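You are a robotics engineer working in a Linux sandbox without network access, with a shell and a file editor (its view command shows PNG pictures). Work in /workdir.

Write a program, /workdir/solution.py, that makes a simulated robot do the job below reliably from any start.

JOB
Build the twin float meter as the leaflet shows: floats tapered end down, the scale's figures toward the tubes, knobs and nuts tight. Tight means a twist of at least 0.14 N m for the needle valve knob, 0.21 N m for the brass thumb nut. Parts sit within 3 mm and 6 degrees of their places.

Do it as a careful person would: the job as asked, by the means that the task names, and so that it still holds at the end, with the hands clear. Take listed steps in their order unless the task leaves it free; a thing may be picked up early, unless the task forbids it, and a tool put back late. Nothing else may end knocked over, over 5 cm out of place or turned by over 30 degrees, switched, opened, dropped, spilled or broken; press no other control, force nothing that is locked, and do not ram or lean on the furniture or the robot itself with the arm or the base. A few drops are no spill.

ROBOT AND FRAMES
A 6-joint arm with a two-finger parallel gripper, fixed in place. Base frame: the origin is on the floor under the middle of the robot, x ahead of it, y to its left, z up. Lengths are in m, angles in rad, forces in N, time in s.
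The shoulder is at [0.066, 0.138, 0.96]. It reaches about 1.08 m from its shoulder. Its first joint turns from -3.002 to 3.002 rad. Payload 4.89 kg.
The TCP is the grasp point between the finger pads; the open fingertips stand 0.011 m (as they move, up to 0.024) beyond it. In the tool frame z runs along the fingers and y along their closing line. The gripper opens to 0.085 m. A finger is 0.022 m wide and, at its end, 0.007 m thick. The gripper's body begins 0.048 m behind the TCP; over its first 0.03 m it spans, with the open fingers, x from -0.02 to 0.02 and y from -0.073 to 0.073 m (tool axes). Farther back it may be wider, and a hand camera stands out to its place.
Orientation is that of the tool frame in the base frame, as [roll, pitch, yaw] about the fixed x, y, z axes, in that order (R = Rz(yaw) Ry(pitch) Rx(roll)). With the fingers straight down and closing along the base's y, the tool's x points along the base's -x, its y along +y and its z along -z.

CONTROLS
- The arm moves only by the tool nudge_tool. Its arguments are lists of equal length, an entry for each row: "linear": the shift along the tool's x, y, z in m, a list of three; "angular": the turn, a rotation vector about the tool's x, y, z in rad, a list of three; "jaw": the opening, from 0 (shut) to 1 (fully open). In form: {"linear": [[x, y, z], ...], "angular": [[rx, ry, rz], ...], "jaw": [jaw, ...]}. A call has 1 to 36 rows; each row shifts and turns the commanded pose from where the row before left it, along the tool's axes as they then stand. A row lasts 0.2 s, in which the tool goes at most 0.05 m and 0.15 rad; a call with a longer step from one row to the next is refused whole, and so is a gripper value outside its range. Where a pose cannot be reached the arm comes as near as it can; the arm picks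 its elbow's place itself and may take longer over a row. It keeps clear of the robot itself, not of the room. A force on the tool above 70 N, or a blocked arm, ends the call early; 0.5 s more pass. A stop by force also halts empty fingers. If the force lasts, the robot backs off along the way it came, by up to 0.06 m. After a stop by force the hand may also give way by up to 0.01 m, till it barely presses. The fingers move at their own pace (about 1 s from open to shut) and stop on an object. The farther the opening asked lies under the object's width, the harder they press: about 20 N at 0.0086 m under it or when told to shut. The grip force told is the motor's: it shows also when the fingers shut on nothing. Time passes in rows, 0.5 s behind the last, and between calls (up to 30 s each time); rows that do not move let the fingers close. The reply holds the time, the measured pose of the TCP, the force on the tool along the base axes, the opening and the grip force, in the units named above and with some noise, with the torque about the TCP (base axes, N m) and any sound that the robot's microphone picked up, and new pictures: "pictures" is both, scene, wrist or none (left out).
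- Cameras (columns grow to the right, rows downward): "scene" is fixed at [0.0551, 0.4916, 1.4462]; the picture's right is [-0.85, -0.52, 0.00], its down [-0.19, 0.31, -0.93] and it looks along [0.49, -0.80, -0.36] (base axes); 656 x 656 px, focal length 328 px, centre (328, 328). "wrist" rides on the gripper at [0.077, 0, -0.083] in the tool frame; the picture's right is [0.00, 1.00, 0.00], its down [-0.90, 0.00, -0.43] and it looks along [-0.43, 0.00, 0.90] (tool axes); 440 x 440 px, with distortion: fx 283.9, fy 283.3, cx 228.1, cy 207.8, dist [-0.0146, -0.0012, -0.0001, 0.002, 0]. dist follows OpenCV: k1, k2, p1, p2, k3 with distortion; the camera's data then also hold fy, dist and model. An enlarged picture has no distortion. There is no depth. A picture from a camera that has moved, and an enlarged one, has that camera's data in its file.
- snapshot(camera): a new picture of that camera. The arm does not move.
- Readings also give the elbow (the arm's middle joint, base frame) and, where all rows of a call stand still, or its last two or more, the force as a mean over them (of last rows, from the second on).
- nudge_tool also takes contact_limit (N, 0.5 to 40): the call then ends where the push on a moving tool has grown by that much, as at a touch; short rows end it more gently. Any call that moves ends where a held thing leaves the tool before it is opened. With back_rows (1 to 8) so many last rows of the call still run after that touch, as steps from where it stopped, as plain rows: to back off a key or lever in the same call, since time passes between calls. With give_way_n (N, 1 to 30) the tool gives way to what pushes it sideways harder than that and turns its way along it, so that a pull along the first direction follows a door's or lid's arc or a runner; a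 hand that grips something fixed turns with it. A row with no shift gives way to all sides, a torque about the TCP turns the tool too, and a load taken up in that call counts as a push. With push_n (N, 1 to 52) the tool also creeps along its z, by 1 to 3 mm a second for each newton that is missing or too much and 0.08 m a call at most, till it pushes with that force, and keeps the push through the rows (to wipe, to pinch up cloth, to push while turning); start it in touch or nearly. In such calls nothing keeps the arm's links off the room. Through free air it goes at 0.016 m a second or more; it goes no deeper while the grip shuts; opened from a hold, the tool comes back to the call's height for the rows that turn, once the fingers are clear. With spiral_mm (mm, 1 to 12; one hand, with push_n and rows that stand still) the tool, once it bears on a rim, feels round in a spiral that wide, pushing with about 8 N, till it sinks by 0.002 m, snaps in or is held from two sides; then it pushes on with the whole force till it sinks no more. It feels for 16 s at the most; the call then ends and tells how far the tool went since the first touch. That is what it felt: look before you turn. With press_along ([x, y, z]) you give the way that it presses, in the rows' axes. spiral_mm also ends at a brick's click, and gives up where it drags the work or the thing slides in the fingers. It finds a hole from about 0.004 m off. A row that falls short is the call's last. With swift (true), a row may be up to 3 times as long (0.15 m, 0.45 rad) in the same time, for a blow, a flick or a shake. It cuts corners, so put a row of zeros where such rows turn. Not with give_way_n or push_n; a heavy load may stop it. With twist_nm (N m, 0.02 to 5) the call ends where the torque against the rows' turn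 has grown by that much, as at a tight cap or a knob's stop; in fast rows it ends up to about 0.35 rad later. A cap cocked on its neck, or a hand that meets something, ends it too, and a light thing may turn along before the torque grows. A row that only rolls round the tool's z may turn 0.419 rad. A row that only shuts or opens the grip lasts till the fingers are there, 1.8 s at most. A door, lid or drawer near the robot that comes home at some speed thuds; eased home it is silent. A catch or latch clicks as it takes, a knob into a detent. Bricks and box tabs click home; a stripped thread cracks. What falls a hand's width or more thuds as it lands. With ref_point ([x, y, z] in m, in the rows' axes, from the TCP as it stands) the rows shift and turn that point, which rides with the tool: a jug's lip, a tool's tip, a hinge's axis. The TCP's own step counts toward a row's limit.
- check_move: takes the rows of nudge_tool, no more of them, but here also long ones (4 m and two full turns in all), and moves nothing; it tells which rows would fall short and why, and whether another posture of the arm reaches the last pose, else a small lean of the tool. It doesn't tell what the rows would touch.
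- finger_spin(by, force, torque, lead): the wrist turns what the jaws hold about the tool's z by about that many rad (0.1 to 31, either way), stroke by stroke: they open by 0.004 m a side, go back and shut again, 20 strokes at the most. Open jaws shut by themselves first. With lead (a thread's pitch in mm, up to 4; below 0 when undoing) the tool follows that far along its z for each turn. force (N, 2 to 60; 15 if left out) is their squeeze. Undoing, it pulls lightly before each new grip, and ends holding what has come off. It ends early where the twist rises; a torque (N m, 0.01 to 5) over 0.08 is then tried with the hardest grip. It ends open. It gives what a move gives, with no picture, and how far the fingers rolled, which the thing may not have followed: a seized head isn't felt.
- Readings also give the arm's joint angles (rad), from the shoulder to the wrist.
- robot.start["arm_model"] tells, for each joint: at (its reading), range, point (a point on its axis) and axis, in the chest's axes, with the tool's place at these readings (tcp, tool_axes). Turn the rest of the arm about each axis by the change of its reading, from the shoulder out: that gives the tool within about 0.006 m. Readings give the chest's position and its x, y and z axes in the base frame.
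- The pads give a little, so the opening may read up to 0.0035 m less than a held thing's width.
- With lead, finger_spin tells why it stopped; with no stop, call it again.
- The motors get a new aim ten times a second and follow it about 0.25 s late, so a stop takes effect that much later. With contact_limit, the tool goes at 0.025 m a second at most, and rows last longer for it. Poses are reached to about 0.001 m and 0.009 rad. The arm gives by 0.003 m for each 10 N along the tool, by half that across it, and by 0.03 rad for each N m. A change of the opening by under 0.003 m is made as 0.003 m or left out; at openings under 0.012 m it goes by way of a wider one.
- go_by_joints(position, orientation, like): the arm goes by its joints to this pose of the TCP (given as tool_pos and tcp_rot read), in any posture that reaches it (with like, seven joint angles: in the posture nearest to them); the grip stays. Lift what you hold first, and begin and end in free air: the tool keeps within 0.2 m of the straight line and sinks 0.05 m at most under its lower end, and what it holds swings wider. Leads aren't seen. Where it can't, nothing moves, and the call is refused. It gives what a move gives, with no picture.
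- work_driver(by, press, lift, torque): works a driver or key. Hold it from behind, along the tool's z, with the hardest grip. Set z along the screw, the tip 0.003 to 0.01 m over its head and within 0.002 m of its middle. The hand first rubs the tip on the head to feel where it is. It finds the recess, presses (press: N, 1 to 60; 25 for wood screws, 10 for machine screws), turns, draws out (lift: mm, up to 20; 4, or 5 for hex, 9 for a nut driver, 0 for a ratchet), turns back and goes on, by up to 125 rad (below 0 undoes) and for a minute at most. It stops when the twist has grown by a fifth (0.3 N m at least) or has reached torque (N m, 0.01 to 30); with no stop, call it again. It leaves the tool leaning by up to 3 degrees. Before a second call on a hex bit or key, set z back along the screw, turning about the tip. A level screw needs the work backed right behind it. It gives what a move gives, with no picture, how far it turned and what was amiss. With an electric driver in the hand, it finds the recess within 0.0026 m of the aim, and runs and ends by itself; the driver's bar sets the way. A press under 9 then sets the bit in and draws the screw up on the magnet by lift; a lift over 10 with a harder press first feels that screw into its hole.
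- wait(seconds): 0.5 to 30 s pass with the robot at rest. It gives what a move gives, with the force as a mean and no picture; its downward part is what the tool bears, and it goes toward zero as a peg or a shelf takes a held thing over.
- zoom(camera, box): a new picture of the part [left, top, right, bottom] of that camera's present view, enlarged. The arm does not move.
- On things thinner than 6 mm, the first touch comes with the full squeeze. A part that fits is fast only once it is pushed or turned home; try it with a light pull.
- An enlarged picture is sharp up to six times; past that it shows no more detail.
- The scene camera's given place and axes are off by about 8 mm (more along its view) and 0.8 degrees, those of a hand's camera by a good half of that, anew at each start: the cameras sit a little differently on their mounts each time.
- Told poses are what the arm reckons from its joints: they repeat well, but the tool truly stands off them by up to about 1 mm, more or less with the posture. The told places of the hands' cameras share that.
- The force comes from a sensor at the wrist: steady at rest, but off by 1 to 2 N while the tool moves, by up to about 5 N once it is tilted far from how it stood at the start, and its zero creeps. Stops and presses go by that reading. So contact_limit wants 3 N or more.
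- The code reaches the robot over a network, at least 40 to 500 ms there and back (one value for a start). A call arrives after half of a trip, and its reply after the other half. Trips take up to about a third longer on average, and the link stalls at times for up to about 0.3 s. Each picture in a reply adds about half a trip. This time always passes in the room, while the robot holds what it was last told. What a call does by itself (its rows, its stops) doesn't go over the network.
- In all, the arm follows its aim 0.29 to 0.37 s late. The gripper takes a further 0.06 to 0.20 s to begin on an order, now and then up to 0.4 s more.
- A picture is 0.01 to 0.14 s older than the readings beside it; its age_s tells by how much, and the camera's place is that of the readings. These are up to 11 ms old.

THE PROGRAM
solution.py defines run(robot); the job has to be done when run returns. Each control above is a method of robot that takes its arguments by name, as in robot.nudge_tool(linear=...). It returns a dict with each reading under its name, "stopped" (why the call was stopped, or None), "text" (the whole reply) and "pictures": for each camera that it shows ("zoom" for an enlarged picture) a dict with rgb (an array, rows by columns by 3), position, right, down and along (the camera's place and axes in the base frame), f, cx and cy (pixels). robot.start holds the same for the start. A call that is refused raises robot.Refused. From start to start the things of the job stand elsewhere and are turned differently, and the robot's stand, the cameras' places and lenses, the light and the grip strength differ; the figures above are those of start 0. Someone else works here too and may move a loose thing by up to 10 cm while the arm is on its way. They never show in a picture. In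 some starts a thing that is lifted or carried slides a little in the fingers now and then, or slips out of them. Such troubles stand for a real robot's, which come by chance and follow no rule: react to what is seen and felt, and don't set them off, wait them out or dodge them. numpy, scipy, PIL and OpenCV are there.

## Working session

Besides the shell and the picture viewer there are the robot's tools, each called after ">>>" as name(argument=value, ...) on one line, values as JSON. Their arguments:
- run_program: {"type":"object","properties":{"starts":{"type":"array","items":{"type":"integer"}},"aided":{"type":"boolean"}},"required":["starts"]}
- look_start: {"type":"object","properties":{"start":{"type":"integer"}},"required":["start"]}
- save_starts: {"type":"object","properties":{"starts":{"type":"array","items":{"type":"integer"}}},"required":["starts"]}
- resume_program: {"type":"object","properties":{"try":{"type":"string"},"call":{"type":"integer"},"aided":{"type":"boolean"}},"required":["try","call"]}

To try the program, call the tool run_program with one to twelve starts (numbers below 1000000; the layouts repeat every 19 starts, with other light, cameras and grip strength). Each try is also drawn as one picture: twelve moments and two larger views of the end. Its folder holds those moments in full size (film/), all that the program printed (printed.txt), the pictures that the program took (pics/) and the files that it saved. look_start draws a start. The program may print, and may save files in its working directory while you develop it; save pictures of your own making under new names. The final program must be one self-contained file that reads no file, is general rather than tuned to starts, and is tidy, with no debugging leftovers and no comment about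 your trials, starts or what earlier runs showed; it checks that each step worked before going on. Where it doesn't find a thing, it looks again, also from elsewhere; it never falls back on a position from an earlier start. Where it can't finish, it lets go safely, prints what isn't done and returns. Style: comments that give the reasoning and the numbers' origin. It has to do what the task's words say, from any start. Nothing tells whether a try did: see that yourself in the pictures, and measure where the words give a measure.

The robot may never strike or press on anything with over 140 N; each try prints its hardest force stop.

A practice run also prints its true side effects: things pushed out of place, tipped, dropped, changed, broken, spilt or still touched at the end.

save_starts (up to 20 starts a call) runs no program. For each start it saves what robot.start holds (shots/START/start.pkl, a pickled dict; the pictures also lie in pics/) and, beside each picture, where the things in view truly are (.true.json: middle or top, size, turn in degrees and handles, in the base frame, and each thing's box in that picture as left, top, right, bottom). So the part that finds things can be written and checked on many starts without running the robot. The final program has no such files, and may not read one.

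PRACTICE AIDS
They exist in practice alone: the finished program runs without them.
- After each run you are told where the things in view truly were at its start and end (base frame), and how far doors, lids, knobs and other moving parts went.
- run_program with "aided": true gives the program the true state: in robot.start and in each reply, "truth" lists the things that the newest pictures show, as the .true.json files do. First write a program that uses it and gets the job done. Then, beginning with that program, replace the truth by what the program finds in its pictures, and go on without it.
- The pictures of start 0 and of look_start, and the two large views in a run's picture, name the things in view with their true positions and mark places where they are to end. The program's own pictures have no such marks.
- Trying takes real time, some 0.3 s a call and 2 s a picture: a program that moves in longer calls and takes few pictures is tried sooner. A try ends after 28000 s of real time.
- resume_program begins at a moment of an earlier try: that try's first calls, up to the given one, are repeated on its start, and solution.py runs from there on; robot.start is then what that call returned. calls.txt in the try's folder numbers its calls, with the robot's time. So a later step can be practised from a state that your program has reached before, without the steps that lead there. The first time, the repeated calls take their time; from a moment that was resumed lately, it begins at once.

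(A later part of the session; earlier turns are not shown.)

>>> run_program(starts=[0,1,3,4,5,6,8,9,10,12], aided=true)

```text
start 0: the program ran to its end; ended at 2065 s after 711 calls; force stops 0; side effects: none; picture: runs/017_start0/film.png
truly, at the start (base frame, m): wide tube bush middle [0.824, -0.324, 0.753], turned -43.0 degrees; wide sight tube middle [0.701, -0.156, 0.794], turned 0.0 degrees; wide float middle [0.672, -0.248, 0.755], turned 132.0 degrees; wide float stop middle [0.75, -0.393, 0.754], turned -154.0 degrees; narrow tube bush middle [0.682, -0.331, 0.753], turned -125.0 degrees; narrow sight tube middle [0.771, -0.345, 0.794], turned -135.0 degrees; narrow float stop middle [0.589, -0.301, 0.75], turned -111.0 degrees; scale plate middle [0.489, -0.708, 0.796], turned -134.0 degrees; splash guard middle [0.449, -0.669, 0.796], turned -134.0 degrees; head block middle [0.362, -0.606, 0.752], turned -36.0 degrees; needle valve knob middle [0.362, -0.686, 0.759], turned -112.0 degrees; brass thumb nut middle [0.541, -0.615, 0.751], turned 137.0 degrees; needle valve knob middle [0.457, -0.547, 0.759], turned 48.0 degrees; brass thumb nut middle [0.286, -0.666, 0.752], turned 123.0 degrees
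truly, at the end (base frame, m): wide tube bush middle [0.618, -0.467, 0.781], turned -95.0 degrees; wide sight tube middle [0.618, -0.467, 0.83], turned -101.0 degrees; wide float middle [0.618, -0.467, 0.791], turned 73.0 degrees; wide float stop middle [0.618, -0.467, 0.882], turned 142.0 degrees; narrow tube bush middle [0.588, -0.499, 0.781], turned 119.0 degrees; narrow sight tube middle [0.588, -0.499, 0.83], turned 136.0 degrees; narrow float middle [0.588, -0.498, 0.791], turned 86.0 degrees; scale plate middle [0.621, -0.502, 0.816], turned -135.0 degrees; splash guard middle [0.584, -0.465, 0.816], turned -135.0 degrees; head block middle [0.603, -0.483, 0.9], turned -135.0 degrees; needle valve knob middle [0.541, -0.47, 0.796], turned -87.0 degrees; brass thumb nut middle [0.641, -0.445, 0.915], turned -22.0 degrees; needle valve knob middle [0.589, -0.422, 0.796], turned 44.0 degrees; brass thumb nut middle [0.565, -0.521, 0.915], turned 179.0 degrees; float meter base middle [0.597, -0.477, 0.832], turned -135.0 degrees; float meter leaflet middle [0.771, -0.64, 0.873], turned -137.0 degrees
brass thumb nut: the arm was stopped on its way: stopped in row 6: the held thing left the tool; the commanded pose is now the measured one
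brass thumb nut: its twist came to 0.16 N m only
brass thumb nut: its twist came to 0.18 N m only
brass thumb nut: its twist came to 0.19 N m only
Stopped: its twist came to 0.19 N m only.
Not done: tightening the nuts

start 1: the program ran to its end; ended at 2074 s after 691 calls; force stops 0; side effects: none; picture: runs/017_start1/film.png
truly, at the start (base frame, m): wide tube bush middle [0.787, -0.047, 0.753], turned -60.0 degrees; wide sight tube middle [0.68, -0.129, 0.794], turned 157.0 degrees; wide float middle [0.721, -0.148, 0.755], turned -23.0 degrees; wide float stop middle [0.917, -0.095, 0.75], turned -142.0 degrees; narrow tube bush middle [0.628, -0.022, 0.749], turned 92.0 degrees; narrow sight tube middle [0.77, -0.215, 0.794], turned -133.0 degrees; narrow float middle [0.757, 0.065, 0.751], turned -93.0 degrees; narrow float stop middle [0.719, -0.252, 0.754], turned -57.0 degrees; scale plate middle [0.458, -0.565, 0.796], turned -137.0 degrees; splash guard middle [0.419, -0.524, 0.796], turned -137.0 degrees; head block middle [0.404, -0.422, 0.752], turned -47.0 degrees; needle valve knob middle [0.443, -0.359, 0.755], turned 78.0 degrees; brass thumb nut middle [0.393, -0.3, 0.75], turned 123.0 degrees; brass thumb nut middle [0.319, -0.4, 0.751], turned 135.0 degrees; float meter base middle [0.597, -0.336, 0.832], turned -135.0 degrees; float meter leaflet middle [0.761, -0.504, 0.873], turned -139.0 degrees
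truly, at the end (base frame, m): wide tube bush middle [0.618, -0.325, 0.781], turned -99.0 degrees; wide sight tube middle [0.618, -0.325, 0.83], turned 55.0 degrees; wide float middle [0.618, -0.325, 0.791], turned 36.0 degrees; wide float stop middle [0.618, -0.325, 0.882], turned 67.0 degrees; narrow tube bush middle [0.587, -0.357, 0.781], turned 141.0 degrees; narrow sight tube middle [0.587, -0.358, 0.83], turned 126.0 degrees; narrow float middle [0.587, -0.358, 0.791], turned 112.0 degrees; scale plate middle [0.622, -0.36, 0.816], turned -135.0 degrees; splash guard middle [0.584, -0.323, 0.816], turned -135.0 degrees; head block middle [0.603, -0.342, 0.9], turned 45.0 degrees; needle valve knob middle [0.589, -0.28, 0.796], turned 63.0 degrees; brass thumb nut middle [0.641, -0.303, 0.915], turned 157.0 degrees; needle valve knob middle [0.541, -0.328, 0.796], turned 168.0 degrees; brass thumb nut middle [0.565, -0.38, 0.915], turned 116.0 degrees; float meter base middle [0.597, -0.336, 0.832], turned -135.0 degrees; float meter leaflet middle [0.761, -0.504, 0.873], turned -139.0 degrees
narrow float: it isn't where it was seen

start 3: the program ran to its end; ended at 1763 s after 629 calls; force stops 0; side effects: none; picture: runs/017_start3/film.png
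truly, at the start (base frame, m): wide tube bush middle [0.622, -0.236, 0.753], turned 88.0 degrees; wide sight tube middle [0.702, -0.258, 0.79], turned -50.0 degrees; wide float middle [0.678, -0.152, 0.755], turned 65.0 degrees; wide float stop middle [0.513, -0.104, 0.754], turned 45.0 degrees; narrow tube bush middle [0.596, -0.106, 0.753], turned 84.0 degrees; narrow sight tube middle [0.677, -0.199, 0.794], turned -138.0 degrees; narrow float middle [0.851, -0.132, 0.751], turned 41.0 degrees; narrow float stop middle [0.826, -0.1, 0.75], turned -36.0 degrees; scale plate middle [0.39, -0.555, 0.796], turned -135.0 degrees; splash guard middle [0.35, -0.516, 0.796], turned -135.0 degrees; head block middle [0.303, -0.47, 0.752], turned -135.0 degrees; needle valve knob middle [0.468, -0.532, 0.749], turned 53.0 degrees; brass thumb nut middle [0.146, -0.434, 0.748], turned -15.0 degrees; needle valve knob middle [0.294, -0.591, 0.759], turned -47.0 degrees; brass thumb nut middle [0.409, -0.474, 0.751], turned 71.0 degrees; tube parts tray middle [0.65, -0.11, 0.748], turned -138.0 degrees
truly, at the end (base frame, m): wide tube bush middle [0.548, -0.326, 0.781], turned -16.0 degrees; wide sight tube middle [0.548, -0.326, 0.83], turned -144.0 degrees; wide float middle [0.547, -0.325, 0.791], turned 132.0 degrees; wide float stop middle [0.547, -0.325, 0.882], turned -24.0 degrees; narrow tube bush middle [0.516, -0.357, 0.781], turned 16.0 degrees; narrow sight tube middle [0.516, -0.356, 0.83], turned 47.0 degrees; narrow float middle [0.517, -0.355, 0.791], turned -37.0 degrees; narrow float stop middle [0.516, -0.357, 0.882], turned -124.0 degrees; scale plate middle [0.334, -0.56, 0.804], turned -113.0 degrees; splash guard middle [0.348, -0.514, 0.796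], turned -135.0 degrees; head block middle [0.303, -0.47, 0.752], turned -135.0 degrees; needle valve knob middle [0.519, -0.28, 0.796], turned 59.0 degrees; brass thumb nut middle [0.146, -0.434, 0.748], turned -15.0 degrees; needle valve knob middle [0.47, -0.328, 0.796], turned 51.0 degrees; brass thumb nut middle [0.409, -0.474, 0.751], turned 71.0 degrees; float meter base middle [0.526, -0.336, 0.832], turned -135.0 degrees
narrow sight tube: the arm was stopped on its way: stopped in row 16: the held thing left the tool; the commanded pose is now the measured one
scale plate: the arm was stopped on its way: stopped in row 5: the force on the tool changed by as much as was asked; the commanded pose now lies on the row's line, as far along as the tool got
Stopped: it wasn't found.
Not done: scale plate, splash guard, head block, brass thumb nut, brass thumb nut, tightening the nuts

start 4: the program did not end by itself; ended at 108 s after 63 calls; force stops 0; side effects: none; picture: runs/017_start4/film.png
truly, at the start (base frame, m): wide tube bush middle [0.848, -0.231, 0.753], turned 89.0 degrees; wide sight tube middle [0.742, -0.119, 0.79], turned -21.0 degrees; wide float middle [0.807, -0.18, 0.755], turned 117.0 degrees; wide float stop middle [0.853, -0.009, 0.75], turned -44.0 degrees; narrow tube bush middle [0.919, -0.211, 0.753], turned 101.0 degrees; narrow sight tube middle [0.913, -0.274, 0.794], turned -135.0 degrees; narrow float middle [0.964, -0.272, 0.755], turned 22.0 degrees; narrow float stop middle [0.84, -0.363, 0.751], turned 139.0 degrees; scale plate middle [0.554, -0.614, 0.796], turned -143.0 degrees; splash guard middle [0.52, -0.569, 0.796], turned -143.0 degrees; head block middle [0.476, -0.555, 0.752], turned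 -147.0 degrees; needle valve knob middle [0.435, -0.502, 0.759], turned -116.0 degrees; brass thumb nut middle [0.623, -0.539, 0.751], turned 78.0 degrees; needle valve knob middle [0.496, -0.699, 0.755], turned 5.0 degrees; brass thumb nut middle [0.549, -0.479, 0.751], turned -43.0 degrees
truly, at the end (base frame, m): wide tube bush middle [0.848, -0.231, 0.753], turned 89.0 degrees; wide sight tube middle [0.742, -0.119, 0.79], turned -21.0 degrees; wide float middle [0.807, -0.18, 0.755], turned 117.0 degrees; wide float stop middle [0.853, -0.009, 0.75], turned -44.0 degrees; narrow tube bush middle [0.919, -0.211, 0.753], turned 101.0 degrees; narrow sight tube middle [0.913, -0.274, 0.794], turned -135.0 degrees; narrow float middle [0.964, -0.272, 0.755], turned 22.0 degrees; narrow float stop middle [0.84, -0.363, 0.751], turned 139.0 degrees; scale plate middle [0.554, -0.614, 0.796], turned -143.0 degrees; splash guard middle [0.52, -0.569, 0.796], turned -143.0 degrees; head block middle [0.476, -0.555, 0.752], turned -147.0 degrees; needle valve knob middle [0.435, -0.502, 0.759], turned -116.0 degrees; brass thumb nut middle [0.623, -0.539, 0.751], turned 78.0 degrees; needle valve knob middle [0.496, -0.699, 0.755], turned 5.0 degrees; brass thumb nut middle [0.549, -0.479, 0.751], turned -43.0 degrees; tube parts tray middle [0.882, -0.186, 0.748], turned -135.0 degrees

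start 5: the program ran to its end; ended at 1583 s after 584 calls; force stops 0; side effects: none; picture: runs/017_start5/film.png
truly, at the start (base frame, m): wide tube bush middle [0.742, -0.11, 0.753], turned 2.0 degrees; wide sight tube middle [0.745, -0.037, 0.794], turned 94.0 degrees; wide float middle [0.605, -0.107, 0.751], turned -71.0 degrees; wide float stop middle [0.684, -0.015, 0.754], turned -108.0 degrees; narrow tube bush middle [0.688, 0.051, 0.753], turned 7.0 degrees; narrow sight tube middle [0.815, -0.103, 0.794], turned -124.0 degrees; narrow float middle [0.838, 0.021, 0.755], turned 129.0 degrees; narrow float stop middle [0.8, -0.039, 0.754], turned -93.0 degrees; scale plate middle [0.452, -0.479, 0.796], turned -131.0 degrees; splash guard middle [0.41, -0.443, 0.796], turned -131.0 degrees; head block middle [0.36, -0.399, 0.752], turned -131.0 degrees; needle valve knob middle [0.486, -0.335, 0.755], turned -120.0 degrees; brass thumb nut middle [0.429, -0.313, 0.752], turned -99.0 degrees; needle valve knob middle [0.338, -0.266, 0.759], turned -28.0 degrees; float meter base middle [0.598, -0.265, 0.832], turned -135.0 degrees; frame parts tray middle [0.373, -0.411, 0.75], turned -131.0 degrees
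truly, at the end (base frame, m): wide tube bush middle [0.618, -0.256, 0.781], turned -34.0 degrees; wide sight tube middle [0.617, -0.256, 0.83], turned 142.0 degrees; wide float middle [0.617, -0.257, 0.791], turned -7.0 degrees; wide float stop middle [0.617, -0.256, 0.882], turned -71.0 degrees; narrow tube bush middle [0.587, -0.286, 0.781], turned -46.0 degrees; narrow sight tube middle [0.588, -0.286, 0.83], turned -66.0 degrees; narrow float middle [0.588, -0.287, 0.791], turned 167.0 degrees; narrow float stop middle [0.587, -0.286, 0.882], turned -57.0 degrees; scale plate middle [0.619, -0.288, 0.816], turned -135.0 degrees; splash guard middle [0.41, -0.443, 0.796], turned -131.0 degrees; head block middle [0.36, -0.399, 0.752], turned -131.0 degrees; needle valve knob middle [0.589, -0.209, 0.796], turned -164.0 degrees; brass thumb nut middle [0.429, -0.313, 0.752], turned -99.0 degrees; needle valve knob middle [0.541, -0.257, 0.796], turned 9.0 degrees; brass thumb nut middle [0.474, -0.513, 0.749], turned -22.0 degrees; float meter base middle [0.597, -0.265, 0.832], turned -135.0 degrees
narrow sight tube: the arm was stopped on its way: stopped in row 5: the held thing left the tool; the commanded pose is now the measured one
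scale plate: it isn't seen in its place
Stopped: it wasn't found.
Not done: scale plate, splash guard, head block, brass thumb nut, brass thumb nut, tightening the nuts

start 6: the simulator could not run this start; take another

start 8: the program ran to its end; ended at 660 s after 311 calls; force stops 0; side effects: none; picture: runs/017_start8/film.png
truly, at the start (base frame, m): wide tube bush middle [0.474, -0.666, 0.753], turned -83.0 degrees; wide sight tube middle [0.677, -0.712, 0.794], turned -167.0 degrees; wide float middle [0.644, -0.587, 0.755], turned -146.0 degrees; wide float stop middle [0.563, -0.46, 0.75], turned -124.0 degrees; narrow tube bush middle [0.557, -0.601, 0.753], turned -45.0 degrees; narrow sight tube middle [0.529, -0.72, 0.794], turned 178.0 degrees; narrow float middle [0.534, -0.685, 0.755], turned -73.0 degrees; narrow float stop middle [0.459, -0.725, 0.754], turned 102.0 degrees; scale plate middle [0.015, -0.706, 0.796], turned -164.0 degrees; splash guard middle [-0.001, -0.652, 0.796], turned -164.0 degrees; head block middle [-0.022, -0.607, 0.752], turned -178.0 degrees; needle valve knob middle [0.11, -0.616, 0.759], turned -46.0 degrees; brass thumb nut middle [0.038, -0.737, 0.75], turned -75.0 degrees; needle valve knob middle [0.169, -0.493, 0.755], turned 2.0 degrees; brass thumb nut middle [-0.024, -0.463, 0.75], turned -157.0 degrees; float meter base middle [0.285, -0.66, 0.832], turned -180.0 degrees
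truly, at the end (base frame, m): wide tube bush middle [0.474, -0.666, 0.753], turned -83.0 degrees; wide sight tube middle [0.677, -0.712, 0.794], turned -167.0 degrees; wide float middle [0.644, -0.587, 0.755], turned -146.0 degrees; wide float stop middle [0.563, -0.46, 0.75], turned -124.0 degrees; narrow tube bush middle [0.557, -0.601, 0.753], turned -45.0 degrees; narrow sight tube middle [0.529, -0.72, 0.794], turned 178.0 degrees; narrow float middle [0.534, -0.685, 0.755], turned -73.0 degrees; narrow float stop middle [0.459, -0.725, 0.754], turned 102.0 degrees; scale plate middle [0.015, -0.706, 0.796], turned -164.0 degrees; splash guard middle [-0.001, -0.652, 0.796], turned -164.0 degrees; head block middle [-0.022, -0.607, 0.752], turned -178.0 degrees; needle valve knob middle [0.11, -0.616, 0.759], turned -46.0 degrees; brass thumb nut middle [0.038, -0.737, 0.75], turned -75.0 degrees; needle valve knob middle [0.145, -0.5, 0.753], turned -90.0 degrees; brass thumb nut middle [-0.024, -0.463, 0.75], turned -157.0 degrees; float meter base middle [0.285, -0.66, 0.832], turned -180.0 degrees
needle valve knob: it isn't where it was seen
needle valve knob: the fingers shut to 0 mm
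needle valve knob: the fingers shut to 0 mm
needle valve knob: the fingers shut to 0 mm
needle valve knob: the fingers shut to 0 mm
needle valve knob: the fingers shut to 0 mm
needle valve knob: the fingers shut to 0 mm
needle valve knob: the fingers shut to 0 mm
needle valve knob: the fingers shut to 0 mm
needle valve knob: the fingers shut to 0 mm
needle valve knob: the fingers shut to 0 mm
Stopped: the fingers shut to 0 mm.
Not done: needle valve knob, needle valve knob, wide tube bush, narrow tube bush, wide sight tube, narrow sight tube, wide float, narrow float, wide float stop, narrow float stop, scale plate, splash guard, head block, brass thumb nut, brass thumb nut, tightening the nuts

start 9: the program ran to its end; ended at 1865 s after 627 calls; force stops 0; side effects: none; picture: runs/017_start9/film.png
truly, at the start (base frame, m): wide tube bush middle [0.82, -0.174, 0.753], turned -136.0 degrees; wide sight tube middle [0.916, -0.286, 0.79], turned 70.0 degrees; wide float middle [0.812, -0.345, 0.755], turned -108.0 degrees; wide float stop middle [0.842, -0.117, 0.754], turned -40.0 degrees; narrow tube bush middle [0.889, -0.071, 0.749], turned -169.0 degrees; narrow sight tube middle [0.836, -0.273, 0.794], turned -135.0 degrees; narrow float middle [0.88, -0.165, 0.755], turned 126.0 degrees; narrow float stop middle [0.757, -0.236, 0.754], turned 178.0 degrees; scale plate middle [0.503, -0.614, 0.796], turned -136.0 degrees; splash guard middle [0.464, -0.574, 0.796], turned -136.0 degrees; head block middle [0.418, -0.527, 0.752], turned -136.0 degrees; needle valve knob middle [0.557, -0.5, 0.759], turned 78.0 degrees; brass thumb nut middle [0.455, -0.359, 0.748], turned -21.0 degrees; needle valve knob middle [0.408, -0.671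, 0.759], turned -78.0 degrees; brass thumb nut middle [0.366, -0.441, 0.752], turned 39.0 degrees; tube parts tray middle [0.805, -0.185, 0.748], turned -135.0 degrees
truly, at the end (base frame, m): wide tube bush middle [0.689, -0.397, 0.781], turned -91.0 degrees; wide sight tube middle [0.69, -0.397, 0.83], turned 130.0 degrees; wide float middle [0.69, -0.398, 0.791], turned -36.0 degrees; wide float stop middle [0.689, -0.397, 0.882], turned -5.0 degrees; narrow tube bush middle [0.658, -0.428, 0.781], turned 62.0 degrees; narrow sight tube middle [0.658, -0.428, 0.83], turned 126.0 degrees; narrow float middle [0.658, -0.429, 0.791], turned 63.0 degrees; scale plate middle [0.691, -0.431, 0.816], turned -135.0 degrees; splash guard middle [0.655, -0.394, 0.816], turned -135.0 degrees; head block middle [0.673, -0.412, 0.9], turned 45.0 degrees; needle valve knob middle [0.66, -0.35, 0.796], turned 66.0 degrees; brass thumb nut middle [0.712, -0.374, 0.915], turned 74.0 degrees; needle valve knob middle [0.612, -0.398, 0.796], turned -2.0 degrees; brass thumb nut middle [0.635, -0.45, 0.915], turned 26.0 degrees; float meter base middle [0.668, -0.406, 0.832], turned -135.0 degrees; float meter leaflet middle [0.782, -0.627, 0.873], turned -129.0 degrees

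start 10: the simulator could not run this start; take another

start 12: the simulator could not run this start; take another
```

```bash
cd /workdir; ls runs | tail -12; for s in 0 1 9; do echo "--- $s"; grep -E "TIGHT|TROUBLE|DONE" runs/017_start$s/log.txt | cut -c1-150; done; awk '/truth/{n++} n>=1' runs/017_start0/log.txt | grep -E "stroke|truth|TIGHT|back" | sed -E 's/ +\[.*\[\]$//' | awk '/stroke/{printf "%s:%s ",$4,$6;next}{print "\n"$0}' | cut -c1-330 | grep -v '^$'
```

```text
015_start0
016_start0
017_start0
017_start1
017_start10
017_start12
017_start3
017_start4
017_start5
017_start6
017_start8
017_start9
--- 0
   715  195 TIGHT needle valve knob 0.26
  1014  262 TIGHT needle valve knob 0.24
  1537  495 TROUBLE the arm was stopped on its way: stopped in row 6: the held thing left the tool; the commanded pose is now the measured one ['heard
  1917  624 TIGHT brass thumb nut 0.16
  1921  626 TROUBLE its twist came to 0.16 N m only
  1956  647 TIGHT brass thumb nut 0.18
  1960  649 TROUBLE its twist came to 0.18 N m only
  1986  665 TIGHT brass thumb nut 0.19
  1990  667 TROUBLE its twist came to 0.19 N m only
  1996  670 DONE 15 cpu 180
--- 1
   729  192 TIGHT needle valve knob 0.25
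  1042  258 TIGHT needle valve knob 0.24
  1279  357 TROUBLE it isn't where it was seen []
  1960  627 TIGHT brass thumb nut 0.41
  1977  637 TIGHT brass thumb nut 0.41
  1992  646 TIGHT brass thumb nut 0.39
  2000  650 DONE 15 cpu 191
--- 9
   628  165 TIGHT needle valve knob 0.28
   921  228 TIGHT needle valve knob 0.48
  1756  563 TIGHT brass thumb nut 0.37
  1774  573 TIGHT brass thumb nut 0.33
  1790  582 TIGHT brass thumb nut 0.31
  1797  586 DONE 15 cpu 151
  1841  584 truth [('stop', -22, [0.872, 0.892], 0, 142.0), ('stop', 22, [0.872, 0.892], 0, 84.0), ('block', 0, [0.892, 0.908], 0, -135.0), ('nut', -54, [0.908, 0.923], 0, -20.0), ('nut', 53, [0.908, 0.923], 0, 128.0)]
6.1:0.03 6.13:-0.07 6.17:0.11 
  1863  595 truth [('stop', -22, [0.872, 0.892], 0, 142.0), ('stop', 22, [0.872, 0.892], 0, 84.0), ('block', 0, [0.892, 0.908], 0, -135.0), ('nut', -54, [0.908, 0.923], 0, -21.0), ('nut', 54, [0.908, 0.923], 0, 128.0)]
6.1:0.03 6.13:0.15 
  1880  605 truth [('stop', -22, [0.872, 0.892], 0, 142.0), ('stop', 22, [0.872, 0.892], 0, 84.0), ('block', 0, [0.892, 0.908], 0, -135.0), ('nut', -54, [0.908, 0.923], 0, -21.0), ('nut', 54, [0.908, 0.923], 0, 127.0)]
6.2:0.08 6.23:-0.1 6.26:0.1 6.29:-0.01 6.32:0.14 6.36:0.12 6.39:-0.04 6.42:0.16 6.45:0.06 6.48:-0.08 6.52:0.07 6.55:0.0 6.58:0.09 6.61:-0.01 
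  1917  624 TIGHT brass thumb nut 0.16
  1923  628 truth [('stop', -22, [0.872, 0.892], 0, 142.0), ('stop', 22, [0.872, 0.892], 0, 84.0), ('block', 0, [0.892, 0.908], 0, -135.0), ('nut', -54, [0.908, 0.923], 0, -21.0), ('nut', 54, [0.908, 0.923], 0, 127.0)]
6.64:0.08 6.67:-0.05 6.71:0.12 6.74:0.02 6.77:0.16 6.8:0.08 6.83:-0.02 6.87:0.18 6.9:0.04 6.93:-0.08 6.96:0.13 6.99:-0.02 7.02:0.05 7.06:0.0 
  1956  647 TIGHT brass thumb nut 0.18
  1962  651 truth [('stop', -22, [0.872, 0.892], 0, 142.0), ('stop', 22, [0.872, 0.892], 0, 84.0), ('block', 0, [0.892, 0.908], 0, -135.0), ('nut', -54, [0.908, 0.923], 0, -21.0), ('nut', 54, [0.908, 0.923], 0, 127.0)]
7.09:0.07 7.12:-0.08 7.15:0.19 7.18:0.03 7.22:0.01 7.25:0.06 7.28:-0.01 7.31:0.17 7.34:0.1 
  1986  665 TIGHT brass thumb nut 0.19
  1992  669 truth [('stop', -22, [0.872, 0.892], 0, 142.0), ('stop', 22, [0.872, 0.892], 0, 84.0), ('block', 0, [0.892, 0.908], 0, -135.0), ('nut', -54, [0.908, 0.923], 0, -22.0), ('nut', 54, [0.908, 0.923], 0, 127.0)]
  2030  685 truth [('stop', -22, [0.872, 0.892], 0, 142.0), ('stop', 22, [0.872, 0.892], 0, 84.0), ('block', 0, [0.892, 0.908], 0, -135.0), ('nut', -54, [0.908, 0.923], 0, -22.0), ('nut', 53, [0.908, 0.923], 0, 127.0)]
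  2032  686 back 1.157 -0.19
  2033  687 back 1.106 -0.13
  2035  688 back 1.052 -0.1
  2035  689 truth [('stop', -22, [0.872, 0.892], 0, 142.0), ('stop', 22, [0.872, 0.892], 0, 84.0), ('block', 0, [0.892, 0.908], 0, -135.0), ('nut', -54, [0.908, 0.923], 0, -22.0), ('nut', 53, [0.908, 0.923], 0, 135.0)]
  2037  690 back 1.008 -0.12
  2038  691 back 0.954 -0.08
  2040  692 back 0.903 -0.09
  2040  693 truth [('stop', -22, [0.872, 0.892], 0, 142.0), ('stop', 22, [0.872, 0.892], 0, 84.0), ('block', 0, [0.892, 0.908], 0, -135.0), ('nut', -54, [0.908, 0.923], 0, -22.0), ('nut', 53, [0.908, 0.923], 0, 144.0)]
  2042  694 back 0.856 -0.1
  2044  695 back 0.808 -0.1
  2045  696 back 0.752 -0.07
  2045  697 truth [('stop', -22, [0.872, 0.892], 0, 142.0), ('stop', 22, [0.872, 0.892], 0, 84.0), ('block', 0, [0.892, 0.908], 0, -135.0), ('nut', -54, [0.908, 0.923], 0, -22.0), ('nut', 53, [0.908, 0.923], 0, 153.0)]
  2047  698 back 0.705 -0.06
  2049  699 back 0.652 -0.08
  2050  700 back 0.607 -0.06
  2050  701 truth [('stop', -22, [0.872, 0.892], 0, 142.0), ('stop', 22, [0.872, 0.892], 0, 84.0), ('block', 0, [0.892, 0.908], 0, -135.0), ('nut', -54, [0.908, 0.923], 0, -22.0), ('nut', 53, [0.908, 0.923], 0, 161.0)]
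  2052  702 back 0.554 -0.07
  2054  703 back 0.507 -0.05
  2055  704 back 0.456 -0.06
  2055  705 truth [('stop', -22, [0.872, 0.892], 0, 142.0), ('stop', 22, [0.872, 0.892], 0, 84.0), ('block', 0, [0.892, 0.908], 0, -135.0), ('nut', -54, [0.908, 0.923], 0, -22.0), ('nut', 53, [0.908, 0.923], 0, 170.0)]
  2057  706 back 0.409 -0.06
  2059  707 back 0.355 -0.07
  2060  708 back 0.307 -0.05
  2060  709 truth [('stop', -22, [0.872, 0.892], 0, 142.0), ('stop', 22, [0.872, 0.892], 0, 84.0), ('block', 0, [0.892, 0.908], 0, -135.0), ('nut', -54, [0.908, 0.923], 0, -22.0), ('nut', 53, [0.908, 0.923], 0, 179.0)]
```

```bash
cd /workdir; ls runs/017_start1; for s in 0 1 9; do echo "--- $s $(grep -m1 shut runs/017_start$s/log.txt)"; awk '/===== brass/{n++} n>=2' runs/017_start$s/log.txt | grep -E "stroke|truth|TIGHT|back" | sed -E "s/ +\[[^(]*\[\]$//; s/\('stop', -?[0-9]+, \[[0-9., ]*\], ([0-9]+), [-0-9.]*\), /s\1 /g; s/\[0.908, 0.923\], 0, //g; s/\[0.892, 0.908\], //" | awk '/stroke/{printf "%s:%s ",$4,$6;next}/back/{printf "%s ",$5;next}{print "\n"$0}' | cut -c1-260 | grep -v '^$' | head -$([ $s = 0 ] && echo 2 || echo 40); done
```

```text
calls.txt
events.pkl
film
film.png
log.txt
pics
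printed.txt
solution.py
--- 0    427  138 shut 26.0 19.6 [ 0.3 -0.3  0.4]
0.38:0.03 0.5:-0.02 0.88:-0.01 1.65:-0.02 2.41:-0.01 3.17:-0.04 3.94:0.02 4.7:-0.03 5.47:-0.01 5.85:0.07 6.07:0.15 
  1841  584 truth [s0 s0 ('block', 0, 0, -135.0), ('nut', -54, -20.0), ('nut', 53, 128.0)]
--- 1    441  136 shut 25.5 39.5 [0.5 0.1 0.6]
0.38:0.02 0.5:0.02 0.88:0.0 1.65:0.02 2.41:-0.01 3.17:-0.01 3.94:-0.01 4.7:-0.01 5.47:0.0 5.85:0.07 6.07:0.13 
  1917  603 truth [s0 s0 ('block', 0, 0, 45.0), ('nut', -54, 150.0), ('nut', 54, 117.0)]
6.1:0.36 
  1935  612 truth [s0 s0 ('block', 0, 0, 45.0), ('nut', -54, 150.0), ('nut', 54, 117.0)]
6.1:0.12 
  1950  621 truth [s0 s0 ('block', 0, 0, 45.0), ('nut', -55, 150.0), ('nut', 54, 117.0)]
6.13:0.41 
  1960  627 TIGHT brass thumb nut 0.41
  1964  630 truth [s0 s0 ('block', 0, 0, 45.0), ('nut', -54, 150.0), ('nut', 54, 116.0)]
6.13:0.1 6.17:0.41 
  1977  637 TIGHT brass thumb nut 0.41
  1981  640 truth [s0 s0 ('block', 0, 0, 45.0), ('nut', -54, 150.0), ('nut', 54, 116.0)]
6.17:0.39 
  1992  646 TIGHT brass thumb nut 0.39
  1996  649 truth [s0 s0 ('block', 0, 0, 45.0), ('nut', -54, 150.0), ('nut', 54, 116.0)]
  2038  665 truth [s0 s0 ('block', 0, 0, 45.0), ('nut', -54, 150.0), ('nut', 54, 116.0)]
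-0.16 -0.37 -0.45 
  2043  669 truth [s0 s0 ('block', 0, 0, 45.0), ('nut', -54, 151.0), ('nut', 54, 116.0)]
-0.32 -0.37 -0.23 
  2048  673 truth [s0 s0 ('block', 0, 0, 45.0), ('nut', -54, 153.0), ('nut', 54, 116.0)]
-0.24 -0.17 -0.19 
  2054  677 truth [s0 s0 ('block', 0, 0, 45.0), ('nut', -54, 154.0), ('nut', 54, 116.0)]
-0.07 0.01 -0.01 
  2059  681 truth [s0 s0 ('block', 0, 0, 45.0), ('nut', -54, 154.0), ('nut', 54, 116.0)]
-0.21 -0.32 -0.46 
  2064  685 truth [s0 s0 ('block', 0, 0, 45.0), ('nut', -54, 155.0), ('nut', 54, 116.0)]
-0.44 -0.3 -0.35 
  2069  689 truth [s0 s0 ('block', 0, 0, 45.0), ('nut', -54, 157.0), ('nut', 54, 116.0)]
--- 9    330  109 shut 25.8 45.2 [ 0.8 -1.4  1. ]
0.38:-0.01 0.5:0.0 0.88:0.01 1.65:0.01 2.41:-0.03 3.17:-0.04 3.94:-0.03 4.7:-0.02 5.47:-0.02 5.85:0.19 
  1709  537 truth [s0 s0 ('block', 1, 0, 45.0), ('nut', -54, 25.0), ('nut', 54, 59.0)]
5.88:0.19 
  1728  546 truth [s0 s0 ('block', 1, 0, 45.0), ('nut', -54, 25.0), ('nut', 55, 53.0)]
6.1:0.18 
  1742  555 truth [s0 s0 ('block', 1, 0, 45.0), ('nut', -54, 25.0), ('nut', 55, 53.0)]
5.91:0.18 5.94:0.23 5.97:0.37 
  1756  563 TIGHT brass thumb nut 0.37
  1760  566 truth [s0 s0 ('block', 1, 0, 45.0), ('nut', -53, 25.0), ('nut', 55, 32.0)]
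6.13:0.09 6.17:0.33 
  1774  573 TIGHT brass thumb nut 0.33
  1779  576 truth [s0 s0 ('block', 1, 0, 45.0), ('nut', -54, 24.0), ('nut', 55, 32.0)]
6.01:0.31 
  1790  582 TIGHT brass thumb nut 0.31
  1794  585 truth [s0 s0 ('block', 1, 0, 45.0), ('nut', -54, 24.0), ('nut', 54, 26.0)]
  1830  601 truth [s0 s0 ('block', 1, 0, 45.0), ('nut', -54, 24.0), ('nut', 55, 26.0)]
-0.4 -0.31 -0.38 
  1834  605 truth [s0 s0 ('block', 1, 0, 45.0), ('nut', -54, 30.0), ('nut', 55, 26.0)]
-0.32 -0.39 -0.29 
  1840  609 truth [s0 s0 ('block', 1, 0, 45.0), ('nut', -54, 38.0), ('nut', 55, 26.0)]
-0.3 -0.21 -0.21 
  1845  613 truth [s0 s0 ('block', 1, 0, 45.0), ('nut', -54, 47.0), ('nut', 55, 26.0)]
-0.24 -0.16 -0.2 
  1850  617 truth [s0 s0 ('block', 1, 0, 45.0), ('nut', -54, 56.0), ('nut', 55, 26.0)]
-0.1 -0.15 -0.11 
  1855  621 truth [s0 s0 ('block', 1, 0, 45.0), ('nut', -54, 65.0), ('nut', 55, 26.0)]
-0.14 -0.09 -0.08 
  1860  625 truth [s0 s0 ('block', 1, 0, 45.0), ('nut', -54, 74.0), ('nut', 55, 26.0)]
```

```bash
cd /workdir; free -m; nproc; for s in 4 6 10 12; do echo "-- $s"; ls runs/017_start$s; tail -2 runs/017_start$s/log.txt | cut -c1-150; tail -3 runs/017_start$s/printed.txt; done 2>&1; for s in 0 1 9 8; do echo "--- $s"; awk '/=====/{n++} n<=1' runs/017_start$s/log.txt | grep -E "MISSING|WRONG|TROUBLE|=====|mount |hover|shut|found meter" | head -7| cut -c1-150; done
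```

```text
               total        used        free      shared  buff/cache   available
Mem:            3984         274        3799          13          69        3710
Swap:              0           0           0
2
-- 4
calls.txt
events.pkl
film
film.png
log.txt
pics
printed.txt
solution.py
   101   62 inspect 2 ['wide tube bush q0.92 c0.69 s0.00 e0.24 n407 at [-267.0, -8.0, 13.0] tilt 0', 'narrow tube bush q1.86 c0.98 s0.00 e0.88 n360 at
   101   62 guesses wide float stop 10 [(np.float64(1.54), [-0.362, -0.201, 0.01]), (np.float64(0.97), [-0.101, 0.041, 0.015]), (np.float64(0.92), [-0
-- 6
events.pkl
log.txt
pics
printed.txt
solution.py
   142   72 inspect 3 ['scale plate q0.58 c0.00 s0.00 e0.58 n243 at [250.0, 33.0, 56.0] tilt 0']
   142   72 guesses splash guard 10 [(np.float64(1.33), [0.251, 0.033, 0.056]), (np.float64(0.99), [0.257, -0.033, 0.012]), (np.float64(0.92), [0.282,
-- 10
events.pkl
log.txt
pics
printed.txt
solution.py
    87   54 inspect 2 ['splash guard q1.41 c0.73 s0.00 e0.68 n167 at [269.0, 15.0, 56.0] tilt 0', 'head block q0.61 c0.00 s0.00 e0.62 n105 at [281.0, 
    87   54 guesses wide tube bush 10 [(np.float64(1.55), [-0.26, -0.186, 0.013]), (np.float64(1.55), [-0.26, -0.186, 0.013]), (np.float64(1.49), [-0.
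-- 12
events.pkl
log.txt
pics
printed.txt
solution.py
   117   66 inspect 2 ['wide float stop q1.81 c0.95 s0.00 e0.86 n237 at [-286.0, -200.0, 10.0] tilt 0', 'narrow float stop q0.75 c0.99 s0.49 e0.25 n23
   127   70 inspect 2 ['wide float stop q0.91 c0.63 s0.00 e0.29 n301 at [-197.0, 68.0, 17.0] tilt 30', 'narrow float stop q1.72 c0.90 s0.00 e0.82 n209
--- 0
    23   12 mount [-2.2, -0.4, -1.0] [-0.29  0.26  0.39] [1. 1. 1.]
   410  132 found meter base [0.7, -1.1] 0 0 
   410  132 found leaflet [24.4, -28.6] 0 0 WRONG
   410  132 ===== needle valve knob
   420  135 hover needle valve knob q1.63 c0.95 s0.00 e0.68 n112 at [149.0, -50.0, 19.0] tilt 0 [-0.1, 0.1, 0.0]
   427  138 shut 26.0 19.6 [ 0.3 -0.3  0.4]
--- 1
    22   12 mount [-1.8, -4.2, 5.3] [ 0.23 -0.24 -0.38] [1. 1. 1.]
   426  130 found meter base [-0.6, 1.1] 0 0 
   426  130 found leaflet [37.8, -12.5] 0 0 WRONG
   426  130 found narrow float [-435.6, -323.0, -3.4] 118 0 WRONG
   426  130 ===== needle valve knob
   434  133 hover needle valve knob q1.62 c0.93 s0.00 e0.69 n112 at [125.0, -93.0, 15.0] tilt 0 [-0.4, -0.3, 0.0]
   441  136 shut 25.5 39.5 [0.5 0.1 0.6]
--- 9
    21   12 mount [2.5, 1.4, 13.3] [-0.23  0.1   0.76] [1. 1. 1.]
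   310  102 found meter base [0.6, 0.6] 0 0 
   310  102 ===== needle valve knob
   323  106 hover needle valve knob q1.72 c0.95 s0.00 e0.77 n111 at [145.0, -12.0, 19.0] tilt 0 [0.1, -0.0, 0.0]
   330  109 shut 25.8 45.2 [ 0.8 -1.4  1. ]
--- 8
    22   12 mount [1.6, -2.7, 3.0] [0.24 0.14 0.07] [1. 1. 1.]
   327  110 found meter base [0.1, 0.1] 0 0 
   327  110 ===== needle valve knob
   336  113 hover needle valve knob q0.02 c0.00 s0.00 e0.02 n112 at [113.0, -169.0, 15.0] tilt 0 [2.6, 2.1, -0.0]
   336  113 TROUBLE it isn't where it was seen []
   418  158 hover needle valve knob q1.26 c0.55 s0.01 e0.71 n217 at [37.0, -120.0, 15.0] tilt 180 [0.4, -0.4, 0.0]
   425  161 shut 26.0 35.0 [-1.8  0.5  2.4]
```

```bash
cd /workdir; awk '/=====/{n++} n<1' runs/017_start0/log.txt | grep -vE "found|calib" | sed 's/np.float64//g' | cut -c1-135 | awk 'NR%2==0' | head -20; grep "^ *[0-9]* *[0-9]* inspect" runs/017_start6/log.txt | cut -c1-140; sed -n '/^class View/,/^class /p' dev/p30_vision.py
```

```text
    50   42 guesses scale plate 50 [((1.13), [0.239, 0.086, 0.056]), ((0.99), [0.583, -0.097, 0.014]), ((0.67), [0.246, 0.105, 0.056]),
    64   46 guesses splash guard 10 [((1.65), [0.258, -0.076, 0.012]), ((1.64), [0.258, -0.075, 0.012]), ((1.17), [0.241, 0.03, 0.056])
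    86   54 inspect 2 ['splash guard q1.45 c0.76 s0.00 e0.69 n167 at [240.0, 30.0, 56.0] tilt 0', 'head block q0.01 c0.00 s0.00 e0.06 n
   100   58 inspect 2 ['wide tube bush q0.94 c0.69 s0.00 e0.26 n227 at [-164.0, -45.0, 13.0] tilt 180', 'narrow tube bush q1.90 c0.98 s
   109   62 guesses wide float stop 10 [((1.54), [-0.119, -0.13, 0.01]), ((1.43), [-0.168, 0.049, 0.014]), ((1.42), [-0.168, 0.049, 0.0
   130   70 inspect 2 ['wide float stop q1.76 c0.95 s0.00 e0.82 n237 at [-168.0, 48.0, 14.0] tilt 0', 'narrow float stop q0.77 c0.99 s0
   157   74 inspect 2 ['needle valve knob q1.70 c0.93 s0.00 e0.77 n225 at [313.0, -19.0, 19.0] tilt 0']
   197   78 guesses brass thumb nut 10 [((1.45), [0.137, 0.057, 0.012]), ((1.42), [0.137, 0.057, 0.012]), ((1.41), [0.137, 0.057, 0.012
   225   86 inspect 2 ['brass thumb nut q1.58 c0.77 s0.04 e0.84 n276 at [354.0, -87.0, 12.0] tilt 7']
   238   90 inspect 2 ['wide float q1.47 c0.92 s0.00 e0.55 n256 at [-215.0, -109.0, 16.0] tilt 3']
   269   94 inspect 2 ['wide sight tube q1.58 c0.94 s0.00 e0.64 n489 at [-301.0, -154.0, 55.0] tilt 0', 'narrow sight tube q0.55 c0.99 
   281   98 guesses narrow float 10 [((1.19), [-0.392, -0.018, 0.012]), ((0.8), [0.535, 0.133, 0.012]), ((0.64), [0.542, -0.076, 0.01])
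   328  104 inspect 3 ['narrow float q1.20 c0.95 s0.37 e0.62 n351 at [-393.0, -18.0, 12.0] tilt 0']
   348  110 inspect 3 ['narrow float q0.87 c0.80 s0.27 e0.35 n311 at [539.0, 173.0, 7.0] tilt 94']
   366  116 inspect 3 ['narrow float q0.83 c0.81 s0.00 e0.03 n280 at [585.0, -74.0, 12.0] tilt 30']
   380  120 inspect 2 []
   394  126 inspect 3 ['narrow float q0.71 c0.74 s0.06 e0.03 n324 at [559.0, -154.0, 12.0] tilt 26']
   410  132 inspect 3 ['narrow float q0.88 c0.85 s0.00 e0.03 n230 at [574.0, -32.0, 11.0] tilt 40']
    57   46 inspect 2 ['scale plate q0.62 c0.94 s0.60 e0.27 n181 at [596.0, -114.0, 8.0] tilt 79']
    62   48 inspect 3 ['scale plate q0.48 c0.80 s0.44 e0.13 n220 at [570.0, -90.0, 55.0] tilt 148']
    71   52 inspect 2 ['scale plate q0.54 c0.80 s0.45 e0.19 n169 at [572.0, 22.0, 45.0] tilt 151']
    76   54 inspect 3 ['scale plate q0.26 c0.85 s0.65 e0.07 n182 at [586.0, 45.0, 54.0] tilt 17']
    86   58 inspect 2 ['scale plate q0.62 c0.11 s0.00 e0.51 n169 at [245.0, 88.0, 57.0] tilt 0']
    92   60 inspect 3 ['scale plate q0.63 c0.10 s0.00 e0.53 n243 at [245.0, 89.0, 56.0] tilt 0']
   102   64 inspect 2 ['scale plate q0.41 c0.62 s0.33 e0.13 n169 at [547.0, 159.0, 41.0] tilt 89']
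   106   66 inspect 3 ['scale plate q0.33 c0.60 s0.37 e0.10 n235 at [571.0, 172.0, 34.0] tilt 72']
   131   70 inspect 2 ['scale plate q0.64 c0.00 s0.00 e0.64 n169 at [250.0, 33.0, 56.0] tilt 0']
   142   72 inspect 3 ['scale plate q0.58 c0.00 s0.00 e0.58 n243 at [250.0, 33.0, 56.0] tilt 0']
class View:
    """A picture without distortion, and where its camera stood.

    The camera's frame has x to the picture's right, y down and z along the view. The mount is
    shared by all views of one camera.
    """
    SECTORS = 8

    def __init__(self, picture, mount):
        self.rgb, self.mount = picture["rgb"], mount
        self.f, self.centre = picture["f"], np.array([picture["cx"], picture["cy"]]) - 0.5
        u, _, vt = np.linalg.svd(np.c_[picture["right"], picture["down"], picture["along"]])
        self.told = Pose(picture["position"], u @ vt)
        self.side = self.rgb.shape[0]
        # A root evens out the contrast between dark and bright parts of the picture.
        self.tone = cv2.GaussianBlur((self.rgb.astype(np.float32) / 255 + 0.03) ** 0.7, (0, 0), 0.8)
        self.hand_depth = np.full(self.rgb.shape[:2], np.inf, np.float32)
        self.hsv, self.likenesses = None, {}

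    def likeness(self, paint):
        """How much each pixel looks like the paint, from 0 to 1."""
        if self.hsv is None:
            balanced = cv2.GaussianBlur(self.rgb * (self.mount.gain / 255).astype(np.float32), (0, 0), 1.2)
            self.hsv = cv2.cvtColor(balanced, cv2.COLOR_RGB2HSV)
            self.hsv[..., 0] = (self.hsv[..., 0] + 60) % 360 - 60
        if paint not in self.likenesses:
            # The median drops the thin seams in which two other colours mix to this one.
            self.likenesses[paint] = cv2.medianBlur(paint.likeness(self.hsv), 5)
        return self.likenesses[paint]

    def edge_maps(self):
        """For step edges and dark lines, and for each sector of their normal: where they are, 0 to 255."""
        dx, dy = (cv2.Sobel(self.tone, -1, *order, scale=1 / 8) for order in ((1, 0), (0, 1)))
        strength, grey = np.sqrt((dx ** 2 + dy ** 2).sum(2)) + 1e-6, self.tone.mean(2)
        crest = (strength / cv2.dilate(strength, np.ones((5, 5)))) ** 4 * np.minimum(strength / (4 * FAINT), 1)
        maps = np.zeros((2, self.SECTORS, *grey.shape), np.uint8)
        for k in range(self.SECTORS):
            x, y, _ = heading(np.pi * k / self.SECTORS).tolist()
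            beside = [cv2.warpAffine(grey, np.array([[1, 0, s * x], [0, 1, s * y]]), grey.shape,
                                     borderMode=cv2.BORDER_REPLICATE) for s in (-2, 2)]
            step = crest * (((x * dx + y * dy) ** 2).sum(2) / strength ** 2) ** 4
            line = np.clip((np.minimum(*beside) - grey - FAINT) / (4 * FAINT), 0, 1)
            for kind, found in ((STEP_EDGE, step), (DARK_LINE, line)):
                maps[kind, k] = 255 * cv2.GaussianBlur(cv2.dilate(found, np.ones((3, 3))), (0, 0), 1)
        return maps

    def outline(self, points):
        """The convex outline of points in the picture, in sixteenths of a pixel."""
        return cv2.convexHull(np.rint(16 * np.clip(self.project(points), -5e4, 5e4)).astype(np.int32))

    def note_hand(self, balls):
        """Marks how far off the hand is wherever it is in the picture."""
        depth, pixels = self.camera.local(balls[:, :3])[:, 2], self.project(balls[:, :3])
        radii = (1.7 * MM + 2.5 * balls[:, 3]) * self.f / np.maximum(depth, 0.01)
        inside = (depth > 0.03) & (np.abs(pixels - self.side / 2).max(1) < self.side / 2 + radii)
        for k in sorted(np.flatnonzero(inside), key=lambda k: -depth[k]):
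            cv2.circle(self.hand_depth, np.rint(pixels[k]).astype(int).tolist(), int(radii[k]) + 1, float(depth[k]), -1)

    @property
    def camera(self):
        return self.told @ self.mount.error

    def project(self, points):
        q = self.camera.local(points)
        return self.centre + self.f * q[..., :2] / np.maximum(q[..., 2:], 0.005)

    def scale(self, point):
        """Pixels per metre at a point."""
        return self.f / max(self.camera.local(point)[2], 0.005)

    def rays(self, pixels):
        flat = (np.asarray(pixels, float) - self.centre) / self.f
        return unit(np.concatenate([flat, np.ones_like(flat[..., :1])], -1)) @ self.camera.R.T

    def on_plane(self, pixels, height):
        eye, rays = self.camera.p, self.rays(pixels)
        return eye + rays * (height - eye[2]) / np.minimum(rays[..., 2:], -0.02)

    def shows(self, points, border=2):
        """Which points fall inside the picture and aren't behind the gripper."""
        pixels = self.project(points)
        inside = ((pixels > border) & (pixels < self.side - 1 - border)).all(-1)
        at = np.clip(np.rint(pixels), 0, self.side - 1).astype(int)
        depth = self.camera.local(points)[..., 2]
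        return inside & (depth > 0.01) & (depth < self.hand_depth[at[..., 1], at[..., 0]])

    def sample(self, image, pixels):
        pixels = np.asarray(pixels, np.float32)
        return cv2.remap(image, pixels[..., 0], pixels[..., 1], cv2.INTER_LINEAR, borderMode=cv2.BORDER_REPLICATE)


class Mount:
```

```bash
cd /workdir; awk '/=====/{n++} n>=1' runs/017_start8/log.txt | grep -v "  lower" | sed 's/np.float64//g' | cut -c1-150 | head -24; for s in 3 5; do echo "--- $s"; awk '/===== scale/{n++} n>=1' runs/017_start$s/log.txt | grep -v "  lower" | sed 's/np.float64//g' | cut -c1-170 | head -$((s==3?16:22)); done
```

```text
   327  110 ===== needle valve knob
   327  110 plan seat 0.03 grip [0.0, 0.0, 44.6] 0 slant 0
   336  113 hover needle valve knob q0.02 c0.00 s0.00 e0.02 n112 at [113.0, -169.0, 15.0] tilt 0 [2.6, 2.1, -0.0]
   336  113 TROUBLE it isn't where it was seen []
   349  119 inspect 2 ['needle valve knob q0.00 c0.00 s0.00 e0.00 n148 at [91.0, -144.0, 15.0] tilt 0']
   382  149 guesses needle valve knob 10 [((1.11), [0.038, -0.121, 0.015]), ((1.11), [0.038, -0.121, 0.015])]
   395  153 inspect 2 ['needle valve knob q1.40 c0.76 s0.00 e0.64 n437 at [38.0, -121.0, 15.0] tilt 180']
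   404  155 inspect 3 ['needle valve knob q1.37 c0.74 s0.00 e0.63 n649 at [38.0, -121.0, 15.0] tilt 180']
   404  155 plan 1 5.25 grip [15.1, 0.0, 6.2] 120 slant 60
   418  158 hover needle valve knob q1.26 c0.55 s0.01 e0.71 n217 at [37.0, -120.0, 15.0] tilt 180 [0.4, -0.4, 0.0]
   425  161 shut 26.0 35.0 [-1.8  0.5  2.4]
   427  163 inhand 0.67 181 [0.67, 0.65, 0.51, 0.52, 0.45] True [-0.0, -0.6, -0.0] [ 0. -0.  0.] gap 26.0
   437  166 inhand 0.62 178 [0.66, 0.66, 0.64, 0.47, 0.52] True [-0.9, 0.8, -0.1] [ 0.  -0.1  0.1] gap 26.0
   442  169 feel [0.0, 0.0, 0.0] above 0.4 off [0.1, 0.4, 0.4]
   457  176 inspect 2 ['needle valve knob q1.34 c0.78 s0.00 e0.56 n370 at [139.0, -160.0, 13.0] tilt 90']
   464  178 inspect 3 ['needle valve knob q1.34 c0.79 s0.01 e0.56 n575 at [139.0, -161.0, 15.0] tilt 90']
   464  178 plan seat 3.38 grip [-16.5, 0.0, 36.9] 50 slant 40
   471  181 hover needle valve knob q1.42 c0.77 s0.01 e0.66 n170 at [140.0, -162.0, 15.0] tilt 90 [-0.3, 0.6, 0.0]
   476  184 shut 0.0 28.8 [ 0.  -0.8 -0.3]
   478  185 TROUBLE the fingers shut to 0 mm []
   488  191 inspect 2 ['needle valve knob q1.36 c0.79 s0.00 e0.58 n369 at [139.0, -161.0, 15.0] tilt 90']
   494  193 inspect 3 ['needle valve knob q1.38 c0.81 s0.01 e0.57 n574 at [139.0, -161.0, 15.0] tilt 90']
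   494  193 plan seat 2.96 grip [16.5, 0.0, 36.9] 50 slant 40
   501  196 hover needle valve knob q1.42 c0.87 s0.01 e0.55 n205 at [139.0, -162.0, 15.0] tilt 90 [0.1, 0.4, -0.0]
--- 3
  1344  403 ===== scale plate
  1344  403 plan seat 0.44 grip [-0.0, -1.6, 98.9] 10 slant 10
  1354  407 hover scale plate q1.34 c0.66 s0.00 e0.68 n75 at [253.0, 57.0, 56.0] tilt 0 [-0.3, -0.0, -0.0]
  1361  410 shut 79.9 27.6 [-0.7  0.3  1.5]
  1372  414 inhand 0.87 86 [0.88, 0.41, 0.38, 0.38, 0.35] True [0.2, -0.4, 0.0] [-0.1  0.1 -0.2] gap 79.9
  1384  417 base [-0.4, -0.5, -0.0] -0.06 0.68 145
  1388  419 feel [0.0, 0.0, 0.0] above 9.7 off [-0.4, -0.4, 9.7]
  1392  422 feel [0.3, -0.3, -0.0] above 9.2 off [0.2, 0.5, 9.3]
  1397  425 feel [-0.3, 0.3, 0.0] above 9.5 off [-0.7, -0.5, 9.5]
  1403  429 feel [0.0, 0.0, 0.0] above 9.1 off [1.0, 0.6, 9.2]
  1408  432 feel [0.6, -0.6, -0.0] above 9.8 off [0.1, -0.4, 9.8]
  1412  435 feel [-0.6, 0.6, 0.0] above 9.4 off [-0.6, 0.1, 9.4]
  1416  438 feel [0.1, -0.1, -0.0] above 9.3 off [0.1, 0.3, 9.3]
  1422  442 feel [-0.1, 0.1, 0.0] above 9.3 off [0.0, 0.2, 9.3]
  1427  445 feel [1.0, -1.0, -0.0] above 9.3 off [0.6, -1.4, 9.3]
  1431  448 feel [-1.0, 1.0, 0.0] above 9.4 off [-0.3, 1.3, 9.5]
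--- 5
  1289  411 ===== scale plate
  1289  411 plan seat 0.44 grip [-0.0, -1.6, 98.9] 10 slant 10
  1298  415 hover scale plate q1.57 c0.79 s0.00 e0.77 n75 at [254.0, 49.0, 56.0] tilt 0 [0.2, -0.0, 0.0]
  1305  418 shut 80.0 27.7 [-0.7  0.3  0.2]
  1316  422 inhand 0.76 87 [0.77, 0.35, 0.3, 0.2, 0.36] True [0.7, -0.1, 0.1] [ 0.1  0.3 -0.3] gap 80.0
  1327  425 base [-0.1, -0.2, 0.0] -0.02 0.65 144
  1332  427 feel [0.0, 0.0, 0.0] above 0.7 off [0.7, 0.2, 0.7]
  1334  428 slot end True [39.4, 0.4, 10.3] [-0.4  1.  -0.1]
  1337  429 righted False [-0.4 -0.2 -0.7] [ 0.14 -0.08 -0.01] [0.3, 0.4, 9.4]
  1341  431 slot above -0.2
  1345  434 mounted 1 scale plate q0.25 c0.01 s0.08 e0.32 n41 at [-0.0, 34.0, 75.0] tilt 0 [-0.1, 0.1, -1.2]
  1348  436 base [-0.3, 0.1, 0.0] 0.1 0.44 191
  1356  440 mounted 2 scale plate q0.23 c0.03 s0.07 e0.28 n75 at [0.0, 34.0, 87.0] tilt 0 [-0.2, 0.1, 10.8]
  1356  440 TROUBLE it isn't seen in its place []
  1362  443 base [0.1, 0.3, 0.0] 0.03 0.42 196
  1371  447 mounted 2 scale plate q0.30 c0.04 s0.06 e0.38 n60 at [0.0, 34.0, 73.0] tilt 0 [-0.2, 0.1, -3.2]
  1377  451 inspect 2 ['scale plate q0.00 c0.00 s0.00 e0.00 n1 at [-15.0, 196.0, 52.0] tilt 0']
  1407  481 guesses scale plate 50 [((1.39), [0.581, -0.085, 0.025]), ((1.26), [0.582, -0.084, 0.018])]
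  1418  485 inspect 2 ['scale plate q0.04 c1.00 s0.97 e0.01 n134 at [625.0, -82.0, 52.0] tilt 180']
  1418  485 guesses scale plate 10 [((0.73), [0.581, -0.027, 0.015])]
  1428  489 inspect 2 ['scale plate q0.11 c0.99 s0.91 e0.03 n119 at [627.0, -40.0, 60.0] tilt 159']
  1509  559 guesses scale plate 50 [((0.82), [-0.358, 0.409, 0.032]), ((0.69), [-0.385, 0.388, 0.052]), ((0.68), [0.302, 0.413, 0.019]), ((0.62), [0.577, -0.199, 0.022]),
```

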